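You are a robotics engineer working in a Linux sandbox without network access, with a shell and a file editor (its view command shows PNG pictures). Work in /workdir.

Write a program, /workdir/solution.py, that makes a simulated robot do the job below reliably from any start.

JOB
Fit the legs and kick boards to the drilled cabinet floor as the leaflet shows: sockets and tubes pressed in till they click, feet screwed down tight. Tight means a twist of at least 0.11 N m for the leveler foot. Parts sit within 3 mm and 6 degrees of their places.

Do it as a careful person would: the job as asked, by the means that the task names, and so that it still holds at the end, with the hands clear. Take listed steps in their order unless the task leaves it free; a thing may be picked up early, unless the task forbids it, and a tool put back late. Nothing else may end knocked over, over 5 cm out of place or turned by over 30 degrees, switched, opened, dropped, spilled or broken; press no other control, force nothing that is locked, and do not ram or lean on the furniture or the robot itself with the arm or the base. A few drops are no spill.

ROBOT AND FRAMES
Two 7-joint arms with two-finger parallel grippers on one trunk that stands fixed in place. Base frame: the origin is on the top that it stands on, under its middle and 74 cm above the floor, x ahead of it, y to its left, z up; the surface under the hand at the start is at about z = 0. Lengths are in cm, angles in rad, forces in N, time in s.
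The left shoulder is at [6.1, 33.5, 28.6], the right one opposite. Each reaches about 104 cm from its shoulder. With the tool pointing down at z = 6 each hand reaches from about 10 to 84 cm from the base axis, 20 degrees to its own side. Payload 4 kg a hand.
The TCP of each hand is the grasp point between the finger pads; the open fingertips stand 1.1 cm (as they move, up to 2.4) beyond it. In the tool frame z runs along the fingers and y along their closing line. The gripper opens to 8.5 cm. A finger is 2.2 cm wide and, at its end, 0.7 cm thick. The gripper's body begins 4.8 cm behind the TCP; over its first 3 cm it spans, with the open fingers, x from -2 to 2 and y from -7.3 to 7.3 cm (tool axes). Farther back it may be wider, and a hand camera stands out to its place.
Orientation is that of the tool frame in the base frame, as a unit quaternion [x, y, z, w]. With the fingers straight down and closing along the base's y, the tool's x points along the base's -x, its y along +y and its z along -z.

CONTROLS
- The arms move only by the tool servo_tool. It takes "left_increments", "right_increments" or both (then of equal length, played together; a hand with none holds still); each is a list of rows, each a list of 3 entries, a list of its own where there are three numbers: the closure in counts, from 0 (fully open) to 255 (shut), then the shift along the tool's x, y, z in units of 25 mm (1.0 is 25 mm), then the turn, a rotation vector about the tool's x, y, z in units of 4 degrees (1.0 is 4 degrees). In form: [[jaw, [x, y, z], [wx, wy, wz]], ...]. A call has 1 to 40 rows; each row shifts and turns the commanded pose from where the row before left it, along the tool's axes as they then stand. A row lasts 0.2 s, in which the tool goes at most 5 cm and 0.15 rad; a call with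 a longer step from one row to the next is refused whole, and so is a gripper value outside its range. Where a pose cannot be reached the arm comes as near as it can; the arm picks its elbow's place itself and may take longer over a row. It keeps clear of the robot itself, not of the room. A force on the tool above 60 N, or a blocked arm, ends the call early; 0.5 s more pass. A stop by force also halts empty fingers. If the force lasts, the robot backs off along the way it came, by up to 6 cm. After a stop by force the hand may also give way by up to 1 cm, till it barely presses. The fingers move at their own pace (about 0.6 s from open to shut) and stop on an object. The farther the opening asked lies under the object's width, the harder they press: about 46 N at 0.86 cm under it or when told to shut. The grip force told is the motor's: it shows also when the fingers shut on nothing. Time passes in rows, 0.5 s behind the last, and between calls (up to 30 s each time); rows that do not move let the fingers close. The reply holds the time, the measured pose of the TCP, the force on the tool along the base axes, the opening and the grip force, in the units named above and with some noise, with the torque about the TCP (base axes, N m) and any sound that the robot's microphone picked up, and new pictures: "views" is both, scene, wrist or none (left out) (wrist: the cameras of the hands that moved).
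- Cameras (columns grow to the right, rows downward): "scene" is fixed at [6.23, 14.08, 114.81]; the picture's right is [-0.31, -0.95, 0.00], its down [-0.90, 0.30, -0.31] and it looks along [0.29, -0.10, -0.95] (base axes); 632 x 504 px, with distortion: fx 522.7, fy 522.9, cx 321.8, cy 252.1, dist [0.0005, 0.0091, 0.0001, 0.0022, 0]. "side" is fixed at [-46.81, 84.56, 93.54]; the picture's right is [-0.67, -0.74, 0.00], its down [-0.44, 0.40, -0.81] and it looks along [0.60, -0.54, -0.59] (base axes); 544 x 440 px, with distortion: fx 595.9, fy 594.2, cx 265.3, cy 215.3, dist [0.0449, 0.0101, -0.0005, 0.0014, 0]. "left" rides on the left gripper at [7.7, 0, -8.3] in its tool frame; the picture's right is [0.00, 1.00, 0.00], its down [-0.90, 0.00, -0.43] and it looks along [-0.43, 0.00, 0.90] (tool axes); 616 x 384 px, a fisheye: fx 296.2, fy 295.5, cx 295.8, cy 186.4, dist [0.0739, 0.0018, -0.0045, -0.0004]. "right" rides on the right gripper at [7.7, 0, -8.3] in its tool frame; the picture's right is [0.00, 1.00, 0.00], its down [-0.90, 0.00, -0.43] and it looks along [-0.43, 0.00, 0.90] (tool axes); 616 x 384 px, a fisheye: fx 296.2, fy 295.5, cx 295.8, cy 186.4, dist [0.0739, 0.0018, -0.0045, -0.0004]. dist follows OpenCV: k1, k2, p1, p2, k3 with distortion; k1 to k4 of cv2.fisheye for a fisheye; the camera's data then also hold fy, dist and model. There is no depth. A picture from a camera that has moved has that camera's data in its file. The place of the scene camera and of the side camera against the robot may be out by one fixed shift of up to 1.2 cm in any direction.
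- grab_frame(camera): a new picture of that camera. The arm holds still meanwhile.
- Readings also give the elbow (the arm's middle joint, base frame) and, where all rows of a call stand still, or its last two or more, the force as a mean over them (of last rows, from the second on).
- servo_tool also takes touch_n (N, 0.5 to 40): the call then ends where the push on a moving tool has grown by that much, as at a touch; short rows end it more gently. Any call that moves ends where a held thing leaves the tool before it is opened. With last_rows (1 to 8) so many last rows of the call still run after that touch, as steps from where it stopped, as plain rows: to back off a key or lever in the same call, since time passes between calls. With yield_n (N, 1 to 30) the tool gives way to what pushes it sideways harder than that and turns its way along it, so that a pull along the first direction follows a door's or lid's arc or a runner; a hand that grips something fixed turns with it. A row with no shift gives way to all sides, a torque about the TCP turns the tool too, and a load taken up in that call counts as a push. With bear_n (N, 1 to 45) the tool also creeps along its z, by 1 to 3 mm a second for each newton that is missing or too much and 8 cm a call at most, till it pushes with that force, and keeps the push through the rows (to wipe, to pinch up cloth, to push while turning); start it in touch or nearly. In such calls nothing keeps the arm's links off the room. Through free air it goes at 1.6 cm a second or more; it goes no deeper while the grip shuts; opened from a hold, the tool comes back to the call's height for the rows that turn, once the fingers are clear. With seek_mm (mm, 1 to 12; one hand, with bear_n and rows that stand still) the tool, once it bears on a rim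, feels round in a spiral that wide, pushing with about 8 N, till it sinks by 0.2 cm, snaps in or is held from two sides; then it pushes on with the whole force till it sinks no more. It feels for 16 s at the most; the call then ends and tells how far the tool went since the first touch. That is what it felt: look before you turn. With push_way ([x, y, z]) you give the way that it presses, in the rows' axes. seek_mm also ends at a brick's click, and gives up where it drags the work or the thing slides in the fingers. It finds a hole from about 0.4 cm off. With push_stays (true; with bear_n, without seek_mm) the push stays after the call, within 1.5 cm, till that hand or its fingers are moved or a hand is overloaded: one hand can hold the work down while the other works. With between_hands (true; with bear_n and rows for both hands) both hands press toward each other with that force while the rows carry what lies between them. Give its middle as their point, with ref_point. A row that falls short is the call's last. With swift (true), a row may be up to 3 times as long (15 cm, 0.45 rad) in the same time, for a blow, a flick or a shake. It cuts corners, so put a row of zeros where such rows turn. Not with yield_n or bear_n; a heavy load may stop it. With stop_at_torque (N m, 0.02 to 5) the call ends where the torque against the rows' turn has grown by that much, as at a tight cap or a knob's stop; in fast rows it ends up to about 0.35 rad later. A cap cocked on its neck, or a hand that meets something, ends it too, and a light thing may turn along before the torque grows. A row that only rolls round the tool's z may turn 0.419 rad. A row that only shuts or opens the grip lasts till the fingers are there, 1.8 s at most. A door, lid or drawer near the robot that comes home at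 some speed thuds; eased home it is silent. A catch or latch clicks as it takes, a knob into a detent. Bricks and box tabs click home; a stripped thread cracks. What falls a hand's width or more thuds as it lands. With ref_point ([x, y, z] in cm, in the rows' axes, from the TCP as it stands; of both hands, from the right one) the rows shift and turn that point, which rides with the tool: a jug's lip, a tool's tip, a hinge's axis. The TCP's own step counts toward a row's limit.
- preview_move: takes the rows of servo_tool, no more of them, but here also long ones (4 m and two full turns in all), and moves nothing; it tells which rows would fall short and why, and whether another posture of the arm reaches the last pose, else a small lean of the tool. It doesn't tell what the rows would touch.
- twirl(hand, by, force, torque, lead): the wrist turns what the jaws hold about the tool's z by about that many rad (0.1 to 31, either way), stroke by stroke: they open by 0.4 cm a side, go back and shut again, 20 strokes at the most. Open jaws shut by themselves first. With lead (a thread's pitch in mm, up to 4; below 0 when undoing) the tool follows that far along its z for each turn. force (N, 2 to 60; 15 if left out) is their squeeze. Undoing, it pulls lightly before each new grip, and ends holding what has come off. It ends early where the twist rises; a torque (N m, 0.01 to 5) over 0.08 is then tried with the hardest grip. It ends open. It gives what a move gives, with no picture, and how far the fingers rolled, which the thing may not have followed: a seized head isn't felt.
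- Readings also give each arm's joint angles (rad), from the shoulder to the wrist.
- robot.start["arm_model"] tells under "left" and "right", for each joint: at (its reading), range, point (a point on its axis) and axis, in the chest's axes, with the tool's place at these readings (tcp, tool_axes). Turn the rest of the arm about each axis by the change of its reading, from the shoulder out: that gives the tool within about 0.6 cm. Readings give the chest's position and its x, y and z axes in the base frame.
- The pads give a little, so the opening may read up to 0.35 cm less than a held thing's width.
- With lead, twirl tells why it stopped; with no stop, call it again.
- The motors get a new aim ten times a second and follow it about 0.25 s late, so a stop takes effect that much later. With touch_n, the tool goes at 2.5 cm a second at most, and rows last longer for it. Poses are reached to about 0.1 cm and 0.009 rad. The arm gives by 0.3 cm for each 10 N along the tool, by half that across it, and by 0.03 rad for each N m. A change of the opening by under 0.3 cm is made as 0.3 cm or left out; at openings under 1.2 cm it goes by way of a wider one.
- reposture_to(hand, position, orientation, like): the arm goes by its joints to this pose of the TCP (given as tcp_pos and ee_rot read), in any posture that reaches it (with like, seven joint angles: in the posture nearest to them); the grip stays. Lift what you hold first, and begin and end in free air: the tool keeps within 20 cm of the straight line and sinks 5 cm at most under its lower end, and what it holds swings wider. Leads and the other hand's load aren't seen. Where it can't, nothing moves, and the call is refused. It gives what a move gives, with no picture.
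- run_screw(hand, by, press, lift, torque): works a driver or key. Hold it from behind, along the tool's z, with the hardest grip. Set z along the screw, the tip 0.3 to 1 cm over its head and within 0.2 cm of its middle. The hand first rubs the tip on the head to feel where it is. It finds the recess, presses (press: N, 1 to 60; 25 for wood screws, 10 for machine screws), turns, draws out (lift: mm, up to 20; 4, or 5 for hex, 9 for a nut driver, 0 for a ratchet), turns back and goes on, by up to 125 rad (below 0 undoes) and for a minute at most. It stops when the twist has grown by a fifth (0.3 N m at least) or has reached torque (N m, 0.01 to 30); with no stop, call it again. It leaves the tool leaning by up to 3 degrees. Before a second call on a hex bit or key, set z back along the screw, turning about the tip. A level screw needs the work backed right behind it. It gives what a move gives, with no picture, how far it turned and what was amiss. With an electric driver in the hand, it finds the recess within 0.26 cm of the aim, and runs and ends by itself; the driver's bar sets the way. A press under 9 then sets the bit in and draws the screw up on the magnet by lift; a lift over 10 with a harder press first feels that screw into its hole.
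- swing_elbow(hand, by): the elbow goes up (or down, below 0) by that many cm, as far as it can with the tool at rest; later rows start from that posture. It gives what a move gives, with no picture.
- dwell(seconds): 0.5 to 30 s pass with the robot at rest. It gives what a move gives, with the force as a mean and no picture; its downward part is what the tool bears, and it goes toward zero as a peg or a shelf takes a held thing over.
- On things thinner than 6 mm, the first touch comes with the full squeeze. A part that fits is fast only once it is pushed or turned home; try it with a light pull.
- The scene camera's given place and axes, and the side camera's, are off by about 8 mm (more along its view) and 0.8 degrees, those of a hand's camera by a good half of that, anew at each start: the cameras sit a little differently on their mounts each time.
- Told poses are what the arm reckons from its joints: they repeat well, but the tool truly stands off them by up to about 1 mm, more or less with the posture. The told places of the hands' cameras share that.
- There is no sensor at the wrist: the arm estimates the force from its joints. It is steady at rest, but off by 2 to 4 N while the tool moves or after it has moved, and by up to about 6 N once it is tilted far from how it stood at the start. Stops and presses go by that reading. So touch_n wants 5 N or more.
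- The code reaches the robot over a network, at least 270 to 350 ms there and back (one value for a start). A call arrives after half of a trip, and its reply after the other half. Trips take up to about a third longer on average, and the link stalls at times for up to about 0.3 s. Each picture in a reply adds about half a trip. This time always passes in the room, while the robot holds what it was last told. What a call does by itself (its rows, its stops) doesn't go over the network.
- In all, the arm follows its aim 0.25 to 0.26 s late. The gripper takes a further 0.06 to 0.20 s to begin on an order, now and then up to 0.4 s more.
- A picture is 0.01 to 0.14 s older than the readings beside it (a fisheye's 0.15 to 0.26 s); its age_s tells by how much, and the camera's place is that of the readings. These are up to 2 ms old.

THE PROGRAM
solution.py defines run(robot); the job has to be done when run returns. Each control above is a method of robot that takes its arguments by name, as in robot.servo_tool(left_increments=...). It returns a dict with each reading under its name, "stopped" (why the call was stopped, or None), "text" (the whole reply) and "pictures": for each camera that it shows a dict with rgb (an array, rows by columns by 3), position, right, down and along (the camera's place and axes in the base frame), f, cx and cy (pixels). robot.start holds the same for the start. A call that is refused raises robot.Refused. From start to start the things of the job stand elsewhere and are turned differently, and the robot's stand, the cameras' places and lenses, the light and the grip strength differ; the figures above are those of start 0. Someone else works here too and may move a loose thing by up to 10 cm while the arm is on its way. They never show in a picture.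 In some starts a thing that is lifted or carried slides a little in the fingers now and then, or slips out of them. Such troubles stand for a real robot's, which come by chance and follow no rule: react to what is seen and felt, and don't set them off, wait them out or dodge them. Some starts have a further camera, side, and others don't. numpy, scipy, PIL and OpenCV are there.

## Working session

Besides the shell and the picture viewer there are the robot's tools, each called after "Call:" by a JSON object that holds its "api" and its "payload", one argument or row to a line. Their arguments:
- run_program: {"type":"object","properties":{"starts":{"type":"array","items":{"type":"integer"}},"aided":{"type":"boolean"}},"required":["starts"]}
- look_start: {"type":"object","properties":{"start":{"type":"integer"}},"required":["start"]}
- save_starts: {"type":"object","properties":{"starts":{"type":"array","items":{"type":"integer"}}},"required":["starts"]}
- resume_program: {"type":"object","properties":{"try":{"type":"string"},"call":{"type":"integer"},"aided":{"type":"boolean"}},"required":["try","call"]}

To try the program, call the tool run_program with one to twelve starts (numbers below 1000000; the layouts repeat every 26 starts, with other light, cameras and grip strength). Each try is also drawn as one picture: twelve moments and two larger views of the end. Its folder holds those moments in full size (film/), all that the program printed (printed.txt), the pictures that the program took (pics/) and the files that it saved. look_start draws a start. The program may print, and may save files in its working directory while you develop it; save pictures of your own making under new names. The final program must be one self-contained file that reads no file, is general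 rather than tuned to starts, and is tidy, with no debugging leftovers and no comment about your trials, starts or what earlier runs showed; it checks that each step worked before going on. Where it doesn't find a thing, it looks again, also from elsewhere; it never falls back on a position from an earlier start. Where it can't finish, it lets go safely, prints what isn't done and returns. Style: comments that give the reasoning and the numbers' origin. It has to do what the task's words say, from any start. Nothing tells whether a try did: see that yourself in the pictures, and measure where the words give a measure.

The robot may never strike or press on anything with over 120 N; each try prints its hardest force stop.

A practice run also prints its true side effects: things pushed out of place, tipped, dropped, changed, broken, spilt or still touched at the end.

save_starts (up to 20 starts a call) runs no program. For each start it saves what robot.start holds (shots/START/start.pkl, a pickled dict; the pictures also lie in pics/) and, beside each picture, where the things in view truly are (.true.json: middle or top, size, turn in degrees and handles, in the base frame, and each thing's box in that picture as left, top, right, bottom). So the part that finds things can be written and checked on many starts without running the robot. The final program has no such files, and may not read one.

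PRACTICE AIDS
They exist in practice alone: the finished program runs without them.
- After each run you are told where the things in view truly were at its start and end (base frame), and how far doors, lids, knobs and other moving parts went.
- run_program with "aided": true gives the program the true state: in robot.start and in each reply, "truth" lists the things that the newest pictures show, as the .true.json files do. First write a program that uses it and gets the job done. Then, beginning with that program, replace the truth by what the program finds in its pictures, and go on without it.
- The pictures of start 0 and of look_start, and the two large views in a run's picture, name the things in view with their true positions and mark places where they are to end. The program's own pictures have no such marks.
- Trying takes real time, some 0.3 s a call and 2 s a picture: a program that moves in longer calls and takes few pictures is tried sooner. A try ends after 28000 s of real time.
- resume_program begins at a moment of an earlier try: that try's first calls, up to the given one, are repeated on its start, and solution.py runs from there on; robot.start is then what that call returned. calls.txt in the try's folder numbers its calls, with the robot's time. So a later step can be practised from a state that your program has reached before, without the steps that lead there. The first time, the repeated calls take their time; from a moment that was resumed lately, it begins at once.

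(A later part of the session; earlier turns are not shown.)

Call:
{"api": "run_program", "payload": {
  "starts": [105,106,107,108,109,110,111,112,113,114,115,116],
  "aided": true
}}

```text
start 105: the program ran to its end; ended at 96 s after 35 calls; force stops 0; side effects: none; picture: runs/009_start105/film.png
truly, at the start (base frame, cm): drilled cabinet floor middle [36.4, 7.0, 0.9], turned -93.0 degrees; long kick board middle [41.6, 49.2, 4.5], turned 39.0 degrees; short kick board middle [43.4, 29.2, 4.5], turned 4.0 degrees; corner connector middle [18.8, 20.6, 4.5], turned -137.0 degrees; leveler socket middle [12.5, -10.3, 2.1], turned -115.0 degrees; leveler socket middle [33.2, -19.5, 2.3], turned -90.0 degrees; leveler socket middle [41.8, -19.5, 2.3], turned -90.0 degrees; leveler socket middle [50.4, -19.5, 2.3], turned -90.0 degrees; leveler tube middle [12.0, 3.6, 1.4], turned 23.0 degrees; leveler tube middle [1.9, -11.9, 1.4], turned 35.0 degrees; leveler tube middle [17.2, -40.4, 1.4], turned 23.0 degrees; leveler tube middle [29.8, -44.5, 1.4], turned 19.0 degrees; leveler foot middle [12.3, -22.0, 1.7], turned -3.0 degrees; leveler foot middle [48.5, -46.2, 1.7], turned -115.0 degrees; leveler foot middle [25.8, -24.2, 1.7], turned 178.0 degrees; leveler foot middle [42.9, -38.5, 1.8], turned 176.0 degrees
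truly, at the end (base frame, cm): drilled cabinet floor middle [36.4, 7.0, 0.9], turned -93.0 degrees; long kick board middle [41.6, 49.2, 4.5], turned 39.0 degrees; short kick board middle [43.4, 29.2, 4.5], turned 4.0 degrees; corner connector middle [18.8, 20.6, 4.5], turned -137.0 degrees; leveler socket middle [12.5, -10.3, 2.1], turned -115.0 degrees; leveler socket middle [33.2, -19.5, 2.3], turned -90.0 degrees; leveler socket middle [41.8, -19.5, 2.3], turned -90.0 degrees; leveler socket middle [50.4, -19.5, 2.3], turned -90.0 degrees; leveler tube middle [12.0, 3.6, 1.4], turned 23.0 degrees; leveler tube middle [1.9, -11.9, 1.4], turned 35.0 degrees; leveler tube middle [17.2, -40.4, 1.4], turned 23.0 degrees; leveler tube middle [29.8, -44.5, 1.4], turned 19.0 degrees; leveler foot middle [12.3, -22.0, 1.7], turned -3.0 degrees; leveler foot middle [48.5, -46.2, 1.7], turned -115.0 degrees; leveler foot middle [25.8, -24.2, 1.7], turned 178.0 degrees; leveler foot middle [42.9, -38.5, 1.8], turned 176.0 degrees

start 106: the program ran to its end; ended at 107 s after 38 calls; force stops 0; side effects: none; picture: runs/009_start106/film.png
truly, at the start (base frame, cm): drilled cabinet floor middle [37.1, 7.9, 0.9], turned 177.0 degrees; long kick board middle [28.8, 47.8, 4.5], turned 3.0 degrees; short kick board middle [35.8, 29.9, 4.5], turned -10.0 degrees; corner connector middle [15.8, -10.3, 4.5], turned -8.0 degrees; leveler socket middle [18.4, -17.9, 2.1], turned -141.0 degrees; leveler socket middle [13.3, 14.3, 2.1], turned -91.0 degrees; leveler socket middle [41.8, -19.5, 2.3], turned -90.0 degrees; leveler socket middle [47.7, -42.8, 2.1], turned -64.0 degrees; leveler tube middle [36.5, -13.1, 1.4], turned 136.0 degrees;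 leveler tube middle [26.5, -14.3, 1.4], turned -159.0 degrees; leveler tube middle [33.2, -27.5, 4.6], turned -5.0 degrees; leveler tube middle [22.1, -41.4, 1.4], turned -137.0 degrees; leveler foot middle [18.6, -30.2, 1.7], turned -120.0 degrees; leveler foot middle [41.0, -31.2, 1.7], turned 163.0 degrees; leveler foot middle [52.5, -24.0, 1.7], turned 71.0 degrees; leveler foot middle [39.2, -38.5, 1.8], turned 2.0 degrees
truly, at the end (base frame, cm): drilled cabinet floor middle [37.1, 7.9, 0.9], turned 177.0 degrees; long kick board middle [28.8, 47.8, 4.5], turned 3.0 degrees; short kick board middle [35.8, 29.9, 4.5], turned -10.0 degrees; corner connector middle [15.8, -10.3, 4.5], turned -8.0 degrees; leveler socket middle [18.4, -17.9, 2.1], turned -141.0 degrees; leveler socket middle [13.3, 14.3, 2.1], turned -91.0 degrees; leveler socket middle [41.8, -19.5, 2.3], turned -90.0 degrees; leveler socket middle [47.7, -42.8, 2.1], turned -64.0 degrees; leveler tube middle [36.5, -13.1, 1.4], turned 136.0 degrees; leveler tube middle [26.5, -14.3, 1.4], turned -159.0 degrees; leveler tube middle [33.2, -27.5, 4.6], turned -5.0 degrees; leveler tube middle [22.1, -41.4, 1.4], turned -137.0 degrees; leveler foot middle [18.6, -30.2, 1.7], turned -120.0 degrees; leveler foot middle [41.0, -31.2, 1.7], turned 163.0 degrees; leveler foot middle [52.5, -24.0, 1.7], turned 71.0 degrees; leveler foot middle [39.2, -38.5, 1.8], turned 2.0 degrees

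start 107: the program ran to its end; ended at 96 s after 35 calls; force stops 0; side effects: none; picture: runs/009_start107/film.png
truly, at the start (base frame, cm): drilled cabinet floor middle [36.8, -0.9, 0.9], turned -84.0 degrees; long kick board middle [35.5, 48.4, 4.5], turned -42.0 degrees; short kick board middle [38.7, 28.5, 4.5], turned 18.0 degrees; corner connector middle [16.6, 23.7, 4.5], turned 9.0 degrees; leveler socket middle [43.3, -22.6, 2.3], turned 76.0 degrees; leveler socket middle [7.1, -9.4, 2.1], turned 90.0 degrees; leveler socket middle [55.7, -26.1, 2.1], turned -105.0 degrees; leveler socket middle [42.9, -46.8, 2.1], turned -29.0 degrees; leveler tube middle [22.7, -45.7, 1.4], turned -15.0 degrees; leveler tube middle [17.0, -33.4, 1.4], turned 134.0 degrees; leveler tube middle [15.5, -39.3, 4.6], turned -117.0 degrees; leveler tube middle [43.1, -38.7, 1.4], turned -180.0 degrees; leveler foot middle [27.0, -31.2, 1.7], turned 95.0 degrees; leveler foot middle [33.2, -35.0, 1.9], turned -90.0 degrees; leveler foot middle [32.9, -46.2, 1.7], turned 28.0 degrees; leveler foot middle [50.4, -35.0, 1.9], turned -90.0 degrees
truly, at the end (base frame, cm): drilled cabinet floor middle [36.8, -0.9, 0.9], turned -84.0 degrees; long kick board middle [35.5, 48.4, 4.5], turned -42.0 degrees; short kick board middle [38.7, 28.5, 4.5], turned 18.0 degrees; corner connector middle [16.6, 23.7, 4.5], turned 9.0 degrees; leveler socket middle [43.3, -22.6, 2.3], turned 76.0 degrees; leveler socket middle [7.1, -9.4, 2.1], turned 90.0 degrees; leveler socket middle [55.7, -26.1, 2.1], turned -105.0 degrees; leveler socket middle [42.9, -46.8, 2.1], turned -29.0 degrees; leveler tube middle [22.7, -45.7, 1.4], turned -15.0 degrees; leveler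 tube middle [17.0, -33.4, 1.4], turned 134.0 degrees; leveler tube middle [15.5, -39.3, 4.6], turned -117.0 degrees; leveler tube middle [43.1, -38.7, 1.4], turned -180.0 degrees; leveler foot middle [27.0, -31.2, 1.7], turned 95.0 degrees; leveler foot middle [33.2, -35.0, 1.9], turned -90.0 degrees; leveler foot middle [32.9, -46.2, 1.7], turned 28.0 degrees; leveler foot middle [50.4, -35.0, 1.9], turned -90.0 degrees

start 108: the program ran to its end; ended at 109 s after 40 calls; force stops 0; side effects: none; picture: runs/009_start108/film.png
truly, at the start (base frame, cm): drilled cabinet floor middle [36.0, 20.1, 0.9], turned -90.0 degrees; long kick board middle [33.0, 55.8, 4.5], turned -41.0 degrees; short kick board middle [37.5, 40.2, 4.5], turned 180.0 degrees; corner connector middle [16.0, 20.5, 4.5], turned -70.0 degrees; leveler socket middle [8.3, -23.4, 2.1], turned 12.0 degrees; leveler socket middle [16.6, -33.0, 2.1], turned -40.0 degrees; leveler socket middle [47.4, -3.8, 2.1], turned 177.0 degrees; leveler socket middle [55.3, -17.9, 2.1], turned -14.0 degrees; leveler tube middle [36.7, -34.4, 1.4], turned -138.0 degrees; leveler tube middle [29.9, -13.7, 1.4], turned -180.0 degrees; leveler tube middle [10.6, 3.7, 1.4], turned -56.0 degrees; leveler tube middle [9.9, -12.1, 1.4], turned 98.0 degrees; leveler foot middle [44.2, -32.4, 1.7], turned -99.0 degrees; leveler foot middle [33.2, -25.0, 1.9], turned -90.0 degrees; leveler foot middle [41.8, -25.0, 1.9], turned -90.0 degrees; leveler foot middle [54.0, -35.1, 1.7], turned 89.0 degrees
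truly, at the end (base frame, cm): drilled cabinet floor middle [36.0, 20.1, 0.9], turned -90.0 degrees; long kick board middle [33.0, 55.8, 4.5], turned -41.0 degrees; short kick board middle [37.5, 40.2, 4.5], turned 180.0 degrees; corner connector middle [16.0, 20.5, 4.5], turned -70.0 degrees; leveler socket middle [8.3, -23.4, 2.1], turned 12.0 degrees; leveler socket middle [16.6, -33.0, 2.1], turned -40.0 degrees; leveler socket middle [47.4, -3.8, 2.1], turned 177.0 degrees; leveler socket middle [55.3, -17.9, 2.1], turned -14.0 degrees; leveler tube middle [36.7, -34.4, 1.4], turned -138.0 degrees; leveler tube middle [29.9, -13.7, 1.4], turned -180.0 degrees; leveler tube middle [10.6, 3.7, 1.4], turned -56.0 degrees; leveler tube middle [9.9, -12.1, 1.4], turned 98.0 degrees; leveler foot middle [44.2, -32.4, 1.7], turned -99.0 degrees; leveler foot middle [33.2, -25.0, 1.9], turned -90.0 degrees; leveler foot middle [41.8, -25.0, 1.9], turned -90.0 degrees; leveler foot middle [54.0, -35.1, 1.7], turned 89.0 degrees

start 109: the program ran to its end; ended at 108 s after 40 calls; force stops 0; side effects: none; picture: runs/009_start109/film.png
truly, at the start (base frame, cm): drilled cabinet floor middle [36.5, 12.0, 0.9], turned -93.0 degrees; long kick board middle [45.9, 52.2, 4.5], turned -170.0 degrees; short kick board middle [37.5, 40.2, 4.5], turned 180.0 degrees; corner connector middle [35.7, 32.3, 4.5], turned 59.0 degrees; leveler socket middle [37.9, -30.9, 2.1], turned -7.0 degrees; leveler socket middle [30.1, -13.1, 2.3], turned 89.0 degrees; leveler socket middle [55.6, -20.5, 2.1], turned -165.0 degrees; leveler socket middle [50.4, -9.5, 2.3], turned -90.0 degrees; leveler tube middle [17.6, 22.1, 1.4], turned 79.0 degrees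; leveler tube middle [14.6, -13.8, 1.4], turned 4.0 degrees; leveler tube middle [41.8, -17.5, 4.6], turned -90.0 degrees; leveler tube middle [27.7, -32.3, 1.4], turned -26.0 degrees; leveler foot middle [13.5, -24.5, 1.7], turned 70.0 degrees; leveler foot middle [6.7, 9.4, 1.7], turned 37.0 degrees; leveler foot middle [50.3, -33.3, 1.7], turned 125.0 degrees; leveler foot middle [32.4, -21.6, 1.8], turned -9.0 degrees
truly, at the end (base frame, cm): drilled cabinet floor middle [36.5, 12.0, 0.9], turned -93.0 degrees; long kick board middle [45.9, 52.2, 4.5], turned -170.0 degrees; short kick board middle [37.5, 40.2, 4.5], turned 180.0 degrees; corner connector middle [35.7, 32.3, 4.5], turned 59.0 degrees; leveler socket middle [37.9, -30.9, 2.1], turned -7.0 degrees; leveler socket middle [30.1, -13.1, 2.3], turned 89.0 degrees; leveler socket middle [55.6, -20.5, 2.1], turned -165.0 degrees; leveler socket middle [50.4, -9.5, 2.3], turned -90.0 degrees; leveler tube middle [17.6, 22.1, 1.4], turned 79.0 degrees; leveler tube middle [14.6, -13.8, 1.4], turned 4.0 degrees; leveler tube middle [41.8, -17.5, 4.6], turned -90.0 degrees; leveler tube middle [27.7, -32.3, 1.4], turned -26.0 degrees; leveler foot middle [13.5, -24.5, 1.7], turned 70.0 degrees; leveler foot middle [6.7, 9.4, 1.7], turned 37.0 degrees; leveler foot middle [50.3, -33.3, 1.7], turned 125.0 degrees; leveler foot middle [32.4, -21.6, 1.8], turned -9.0 degrees

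start 110: the program ran to its end; ended at 112 s after 41 calls; force stops 0; side effects: none; picture: runs/009_start110/film.png
truly, at the start (base frame, cm): drilled cabinet floor middle [38.1, 17.0, 0.9], turned -97.0 degrees; long kick board middle [29.2, 52.8, 4.5], turned 163.0 degrees; short kick board middle [37.5, 40.2, 4.5], turned 180.0 degrees; corner connector middle [16.4, 35.8, 4.5], turned -161.0 degrees; leveler socket middle [12.8, -1.2, 2.1], turned -69.0 degrees; leveler socket middle [33.8, -18.0, 2.3], turned -179.0 degrees; leveler socket middle [41.8, -9.5, 2.3], turned -90.0 degrees; leveler socket middle [49.9, -5.4, 2.1], turned -177.0 degrees; leveler tube middle [5.1, -22.1, 1.4], turned -138.0 degrees; leveler tube middle [14.8, 9.6, 1.4], turned -77.0 degrees; leveler tube middle [28.9, -34.0, 1.4], turned 107.0 degrees; leveler tube middle [50.4, -17.5, 4.6], turned -90.0 degrees; leveler foot middle [23.2, -13.6, 1.7], turned -135.0 degrees; leveler foot middle [33.2, -25.0, 1.9], turned -90.0 degrees; leveler foot middle [14.7, -14.3, 1.7], turned -173.0 degrees; leveler foot middle [52.9, -30.9, 1.7], turned 103.0 degrees
truly, at the end (base frame, cm): drilled cabinet floor middle [38.1, 17.0, 0.9], turned -97.0 degrees; long kick board middle [29.2, 52.8, 4.5], turned 163.0 degrees; short kick board middle [37.5, 40.2, 4.5], turned 180.0 degrees; corner connector middle [16.4, 35.8, 4.5], turned -161.0 degrees; leveler socket middle [12.8, -1.2, 2.1], turned -69.0 degrees; leveler socket middle [33.8, -18.0, 2.3], turned -179.0 degrees; leveler socket middle [41.8, -9.5, 2.3], turned -90.0 degrees; leveler socket middle [49.9, -5.4, 2.1], turned -177.0 degrees; leveler tube middle [5.1, -22.1, 1.4], turned -138.0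 degrees; leveler tube middle [14.8, 9.6, 1.4], turned -77.0 degrees; leveler tube middle [28.9, -34.0, 1.4], turned 107.0 degrees; leveler tube middle [50.4, -17.5, 4.6], turned -90.0 degrees; leveler foot middle [23.2, -13.6, 1.7], turned -135.0 degrees; leveler foot middle [33.2, -25.0, 1.9], turned -90.0 degrees; leveler foot middle [14.7, -14.3, 1.7], turned -173.0 degrees; leveler foot middle [52.9, -30.9, 1.7], turned 103.0 degrees

start 111: the program ran to its end; ended at 100 s after 35 calls; force stops 0; side effects: none; picture: runs/009_start111/film.png
truly, at the start (base frame, cm): drilled cabinet floor middle [29.0, -7.0, 0.9], turned -2.0 degrees; long kick board middle [31.9, 37.0, 4.5], turned -143.0 degrees; short kick board middle [37.5, 20.2, 4.5], turned 180.0 degrees; corner connector middle [43.7, 12.8, 4.5], turned 17.0 degrees; leveler socket middle [30.8, -57.2, 2.1], turned 167.0 degrees; leveler socket middle [33.2, -29.5, 2.3], turned -90.0 degrees; leveler socket middle [41.8, -29.5, 2.3], turned -90.0 degrees; leveler socket middle [50.4, -29.5, 2.3], turned -90.0 degrees; leveler tube middle [18.9, -36.0, 1.4], turned 56.0 degrees; leveler tube middle [20.4, -41.7, 4.6], turned 92.0 degrees; leveler tube middle [16.9, -28.1, 1.4], turned 134.0 degrees; leveler tube middle [50.4, -37.5, 4.6], turned -90.0 degrees; leveler foot middle [55.2, -57.2, 1.7], turned -114.0 degrees; leveler foot middle [33.4, -40.8, 1.7], turned -65.0 degrees; leveler foot middle [44.5, -55.3, 1.7], turned 62.0 degrees; leveler foot middle [50.4, -45.0, 1.9], turned -90.0 degrees
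truly, at the end (base frame, cm): drilled cabinet floor middle [29.0, -7.0, 0.9], turned -2.0 degrees; long kick board middle [31.9, 37.0, 4.5], turned -143.0 degrees; short kick board middle [37.5, 20.2, 4.5], turned 180.0 degrees; corner connector middle [43.7, 12.8, 4.5], turned 17.0 degrees; leveler socket middle [30.8, -57.2, 2.1], turned 167.0 degrees; leveler socket middle [33.2, -29.5, 2.3], turned -90.0 degrees; leveler socket middle [41.8, -29.5, 2.3], turned -90.0 degrees; leveler socket middle [50.4, -29.5, 2.3], turned -90.0 degrees; leveler tube middle [18.9, -36.0, 1.4], turned 56.0 degrees; leveler tube middle [20.4, -41.7, 4.6], turned 92.0 degrees; leveler tube middle [16.9, -28.1, 1.4], turned 134.0 degrees; leveler tube middle [50.4, -37.5, 4.6], turned -90.0 degrees; leveler foot middle [55.2, -57.2, 1.7], turned -114.0 degrees; leveler foot middle [33.4, -40.8, 1.7], turned -65.0 degrees; leveler foot middle [44.5, -55.3, 1.7], turned 62.0 degrees; leveler foot middle [50.4, -45.0, 1.9], turned -90.0 degrees

start 112: the program ran to its end; ended at 99 s after 36 calls; force stops 0; side effects: none; picture: runs/009_start112/film.png
truly, at the start (base frame, cm): drilled cabinet floor middle [28.9, -4.4, 0.9], turned -48.0 degrees; long kick board middle [5.5, 19.2, 4.5], turned -135.0 degrees; short kick board middle [13.7, 13.4, 4.5], turned 54.0 degrees; corner connector middle [35.8, -27.1, 4.5], turned 41.0 degrees; leveler socket middle [8.6, -16.0, 2.1], turned -173.0 degrees; leveler socket middle [18.6, -39.6, 2.1], turned 167.0 degrees; leveler socket middle [52.5, -24.4, 2.3], turned 46.0 degrees; leveler socket middle [56.5, -13.5, 2.3], turned -45.0 degrees; leveler tube middle [26.1, -31.1, 1.4], turned 31.0 degrees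; leveler tube middle [50.0, -31.3, 4.6], turned -45.0 degrees; leveler tube middle [55.0, -47.2, 1.4], turned -84.0 degrees; leveler tube middle [42.5, -19.6, 1.4], turned 137.0 degrees; leveler foot middle [68.3, -29.5, 1.7], turned 55.0 degrees; leveler foot middle [35.2, -56.1, 1.7], turned 172.0 degrees; leveler foot middle [36.8, -45.0, 1.7], turned -150.0 degrees; leveler foot middle [70.2, -20.7, 1.7], turned -20.0 degrees
truly, at the end (base frame, cm): drilled cabinet floor middle [28.9, -4.4, 0.9], turned -48.0 degrees; long kick board middle [5.5, 19.2, 4.5], turned -135.0 degrees; short kick board middle [13.7, 13.4, 4.5], turned 54.0 degrees; corner connector middle [35.8, -27.1, 4.5], turned 41.0 degrees; leveler socket middle [8.6, -16.0, 2.1], turned -173.0 degrees; leveler socket middle [18.6, -39.6, 2.1], turned 167.0 degrees; leveler socket middle [52.5, -24.4, 2.3], turned 46.0 degrees; leveler socket middle [56.5, -13.5, 2.3], turned -45.0 degrees; leveler tube middle [26.1, -31.1, 1.4], turned 31.0 degrees; leveler tube middle [50.0, -31.3, 4.6], turned -45.0 degrees; leveler tube middle [55.0, -47.2, 1.4], turned -84.0 degrees; leveler tube middle [42.5, -19.6, 1.4], turned 137.0 degrees; leveler foot middle [68.3, -29.5, 1.7], turned 55.0 degrees; leveler foot middle [35.2, -56.1, 1.7], turned 172.0 degrees; leveler foot middle [36.8, -45.0, 1.7], turned -150.0 degrees; leveler foot middle [70.2, -20.7, 1.7], turned -20.0 degrees
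right 2 t: 19.8 q err 0.051 err [-0.02  0.05  0.  ] 0.3

start 113: the program ran to its end; ended at 110 s after 39 calls; force stops 0; side effects: none; picture: runs/009_start113/film.png
truly, at the start (base frame, cm): drilled cabinet floor middle [32.2, 21.4, 0.9], turned -79.0 degrees; long kick board middle [32.5, 54.7, 4.5], turned 180.0 degrees; short kick board middle [32.5, 45.2, 4.5], turned 180.0 degrees; corner connector middle [8.4, 16.4, 4.5], turned 133.0 degrees; leveler socket middle [19.6, -4.5, 2.3], turned -90.0 degrees; leveler socket middle [5.1, -14.5, 2.1], turned -91.0 degrees; leveler socket middle [36.8, -4.5, 2.3], turned -90.0 degrees; leveler socket middle [45.4, -4.5, 2.3], turned -90.0 degrees; leveler tube middle [28.7, -8.5, 4.6], turned 103.0 degrees; leveler tube middle [49.2, -26.3, 1.4], turned -52.0 degrees; leveler tube middle [35.5, -29.7, 1.4], turned 173.0 degrees; leveler tube middle [45.4, -12.5, 4.6], turned -90.0 degrees; leveler foot middle [12.4, -23.0, 1.7], turned -165.0 degrees; leveler foot middle [8.8, 6.1, 1.7], turned -45.0 degrees; leveler foot middle [29.7, -16.2, 1.7], turned -133.0 degrees; leveler foot middle [24.3, -32.8, 1.7], turned -101.0 degrees
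truly, at the end (base frame, cm): drilled cabinet floor middle [32.2, 21.4, 0.9], turned -79.0 degrees; long kick board middle [32.5, 54.7, 4.5], turned 180.0 degrees; short kick board middle [32.5, 45.2, 4.5], turned 180.0 degrees; corner connector middle [8.4, 16.4, 4.5], turned 133.0 degrees; leveler socket middle [19.6, -4.5, 2.3], turned -90.0 degrees; leveler socket middle [5.1, -14.5, 2.1], turned -91.0 degrees; leveler socket middle [36.8, -4.5, 2.3], turned -90.0 degrees; leveler socket middle [45.4, -4.5, 2.3], turned -90.0 degrees; leveler tube middle [28.7, -8.5, 4.6], turned 103.0 degrees; leveler tube middle [49.2, -26.3, 1.4], turned -52.0 degrees; leveler tube middle [35.5, -29.7, 1.4], turned 173.0 degrees; leveler tube middle [45.4, -12.5, 4.6], turned -90.0 degrees; leveler foot middle [12.4, -23.0, 1.7], turned -165.0 degrees; leveler foot middle [8.8, 6.1, 1.7], turned -45.0 degrees; leveler foot middle [29.7, -16.2, 1.7], turned -133.0 degrees; leveler foot middle [24.3, -32.8, 1.7], turned -101.0 degrees
right 2 t: 63.2 q err 0.056 err [-0.05  0.06 -0.02] 0.31

start 114: the program ran to its end; ended at 97 s after 35 calls; force stops 0; side effects: none; picture: runs/009_start114/film.png
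truly, at the start (base frame, cm): drilled cabinet floor middle [37.9, 5.1, 0.9], turned -95.0 degrees; long kick board middle [47.9, 41.6, 4.5], turned -4.0 degrees; short kick board middle [40.1, 29.9, 4.5], turned 15.0 degrees; corner connector middle [11.2, 7.2, 4.5], turned -107.0 degrees; leveler socket middle [16.1, -12.0, 2.1], turned -26.0 degrees; leveler socket middle [33.2, -19.5, 2.3], turned -90.0 degrees; leveler socket middle [25.3, -24.4, 2.2], turned 13.0 degrees; leveler socket middle [45.5, -22.7, 2.3], turned -71.0 degrees; leveler tube middle [3.7, -16.9, 1.4], turned 74.0 degrees; leveler tube middle [18.6, -1.5, 1.4], turned -78.0 degrees; leveler tube middle [33.6, -49.1, 1.4], turned 42.0 degrees; leveler tube middle [56.0, -28.4, 1.4], turned -10.0 degrees; leveler foot middle [23.7, -45.7, 1.7], turned 81.0 degrees; leveler foot middle [44.9, -44.2, 1.7], turned -176.0 degrees; leveler foot middle [18.4, -36.1, 1.7], turned -163.0 degrees; leveler foot middle [55.0, -38.2, 1.7], turned -89.0 degrees
truly, at the end (base frame, cm): drilled cabinet floor middle [37.9, 5.1, 0.9], turned -95.0 degrees; long kick board middle [47.9, 41.6, 4.5], turned -4.0 degrees; short kick board middle [40.1, 29.9, 4.5], turned 15.0 degrees; corner connector middle [11.2, 7.2, 4.5], turned -107.0 degrees; leveler socket middle [16.1, -12.0, 2.1], turned -26.0 degrees; leveler socket middle [33.2, -19.5, 2.3], turned -90.0 degrees; leveler socket middle [25.3, -24.4, 2.2], turned 13.0 degrees; leveler socket middle [45.5, -22.7, 2.3], turned -71.0 degrees; leveler tube middle [3.7, -16.9, 1.4], turned 74.0 degrees; leveler tube middle [18.6, -1.5, 1.4], turned -78.0 degrees; leveler tube middle [33.6, -49.1, 1.4], turned 42.0 degrees; leveler tube middle [56.0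, -28.4, 1.4], turned -10.0 degrees; leveler foot middle [23.7, -45.7, 1.7], turned 81.0 degrees; leveler foot middle [44.9, -44.2, 1.7], turned -176.0 degrees; leveler foot middle [18.4, -36.1, 1.7], turned -163.0 degrees; leveler foot middle [55.0, -38.2, 1.7], turned -89.0 degrees

start 115: the program ran to its end; ended at 98 s after 35 calls; force stops 0; side effects: none; picture: runs/009_start115/film.png
truly, at the start (base frame, cm): drilled cabinet floor middle [28.9, -9.1, 0.9], turned -88.0 degrees; long kick board middle [25.5, 28.4, 4.5], turned 3.0 degrees; short kick board middle [27.5, 20.2, 4.5], turned 180.0 degrees; corner connector middle [31.1, 9.9, 4.5], turned -73.0 degrees; leveler socket middle [20.7, -32.6, 2.2], turned -106.0 degrees; leveler socket middle [-8.6, -16.1, 2.1], turned -163.0 degrees; leveler socket middle [31.8, -29.5, 2.3], turned -90.0 degrees; leveler socket middle [40.4, -29.5, 2.3], turned -90.0 degrees; leveler tube middle [15.5, -59.2, 1.4], turned 132.0 degrees; leveler tube middle [1.6, -16.6, 1.4], turned -54.0 degrees; leveler tube middle [2.9, -43.4, 1.4], turned 133.0 degrees; leveler tube middle [46.2, -38.4, 1.4], turned -14.0 degrees; leveler foot middle [31.8, -38.0, 1.7], turned -55.0 degrees; leveler foot middle [34.5, -58.4, 1.7], turned -140.0 degrees; leveler foot middle [32.6, -48.6, 1.7], turned 96.0 degrees; leveler foot middle [44.5, -55.4, 1.7], turned 153.0 degrees
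truly, at the end (base frame, cm): drilled cabinet floor middle [28.9, -9.1, 0.9], turned -88.0 degrees; long kick board middle [25.5, 28.4, 4.5], turned 3.0 degrees; short kick board middle [27.5, 20.2, 4.5], turned 180.0 degrees; corner connector middle [31.1, 9.9, 4.5], turned -73.0 degrees; leveler socket middle [20.7, -32.6, 2.2], turned -106.0 degrees; leveler socket middle [-8.6, -16.1, 2.1], turned -163.0 degrees; leveler socket middle [31.8, -29.5, 2.3], turned -90.0 degrees; leveler socket middle [40.4, -29.5, 2.3], turned -90.0 degrees; leveler tube middle [15.5, -59.2, 1.4], turned 132.0 degrees; leveler tube middle [1.6, -16.6, 1.4], turned -54.0 degrees; leveler tube middle [2.9, -43.4, 1.4], turned 133.0 degrees; leveler tube middle [46.2, -38.4, 1.4], turned -14.0 degrees; leveler foot middle [31.8, -38.0, 1.7], turned -55.0 degrees; leveler foot middle [34.5, -58.4, 1.7], turned -140.0 degrees; leveler foot middle [32.6, -48.6, 1.7], turned 96.0 degrees; leveler foot middle [44.5, -55.4, 1.7], turned 153.0 degrees

start 116: the program ran to its end; ended at 108 s after 39 calls; force stops 0; side effects: none; picture: runs/009_start116/film.png
truly, at the start (base frame, cm): drilled cabinet floor middle [31.6, 6.5, 0.9], turned -85.0 degrees; long kick board middle [31.1, 49.1, 4.5], turned -44.0 degrees; short kick board middle [32.5, 30.2, 4.5], turned 180.0 degrees; corner connector middle [10.9, 19.1, 4.5], turned 37.0 degrees; leveler socket middle [22.3, -15.1, 2.1], turned -5.0 degrees; leveler socket middle [16.0, -45.8, 2.1], turned 62.0 degrees; leveler socket middle [36.8, -19.5, 2.3], turned -90.0 degrees; leveler socket middle [36.9, -27.7, 2.3], turned -167.0 degrees; leveler tube middle [19.6, -27.5, 4.6], turned -90.0 degrees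; leveler tube middle [12.6, -15.7, 1.4], turned -2.0 degrees; leveler tube middle [44.3, -45.3, 1.4], turned -28.0 degrees; leveler tube middle [45.4, -27.5, 4.6], turned -90.0 degrees; leveler foot middle [11.3, -1.5, 1.7], turned -157.0 degrees; leveler foot middle [15.4, -35.6, 1.8], turned 91.0 degrees; leveler foot middle [-0.1, -22.9, 1.7], turned 157.0 degrees; leveler foot middle [35.9, -39.7, 1.7], turned -28.0 degrees
truly, at the end (base frame, cm): drilled cabinet floor middle [31.6, 6.5, 0.9], turned -85.0 degrees; long kick board middle [31.1, 49.1, 4.5], turned -44.0 degrees; short kick board middle [32.5, 30.2, 4.5], turned 180.0 degrees; corner connector middle [10.9, 19.1, 4.5], turned 37.0 degrees; leveler socket middle [22.3, -15.1, 2.1], turned -5.0 degrees; leveler socket middle [16.0, -45.8, 2.1], turned 62.0 degrees; leveler socket middle [36.8, -19.5, 2.3], turned -90.0 degrees; leveler socket middle [36.9, -27.7, 2.3], turned -167.0 degrees; leveler tube middle [19.6, -27.5, 4.6], turned -90.0 degrees; leveler tube middle [12.6, -15.7, 1.4], turned -2.0 degrees; leveler tube middle [44.3, -45.3, 1.4], turned -28.0 degrees; leveler tube middle [45.4, -27.5, 4.6], turned -90.0 degrees; leveler foot middle [11.3, -1.5, 1.7], turned -157.0 degrees; leveler foot middle [15.4, -35.6, 1.8], turned 91.0 degrees; leveler foot middle [-0.1, -22.9, 1.7], turned 157.0 degrees; leveler foot middle [35.9, -39.7, 1.7], turned -28.0 degrees
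right 2 t: 24.6 q err 0.037 err [-0.09 -0.04  0.03] 0.14
```

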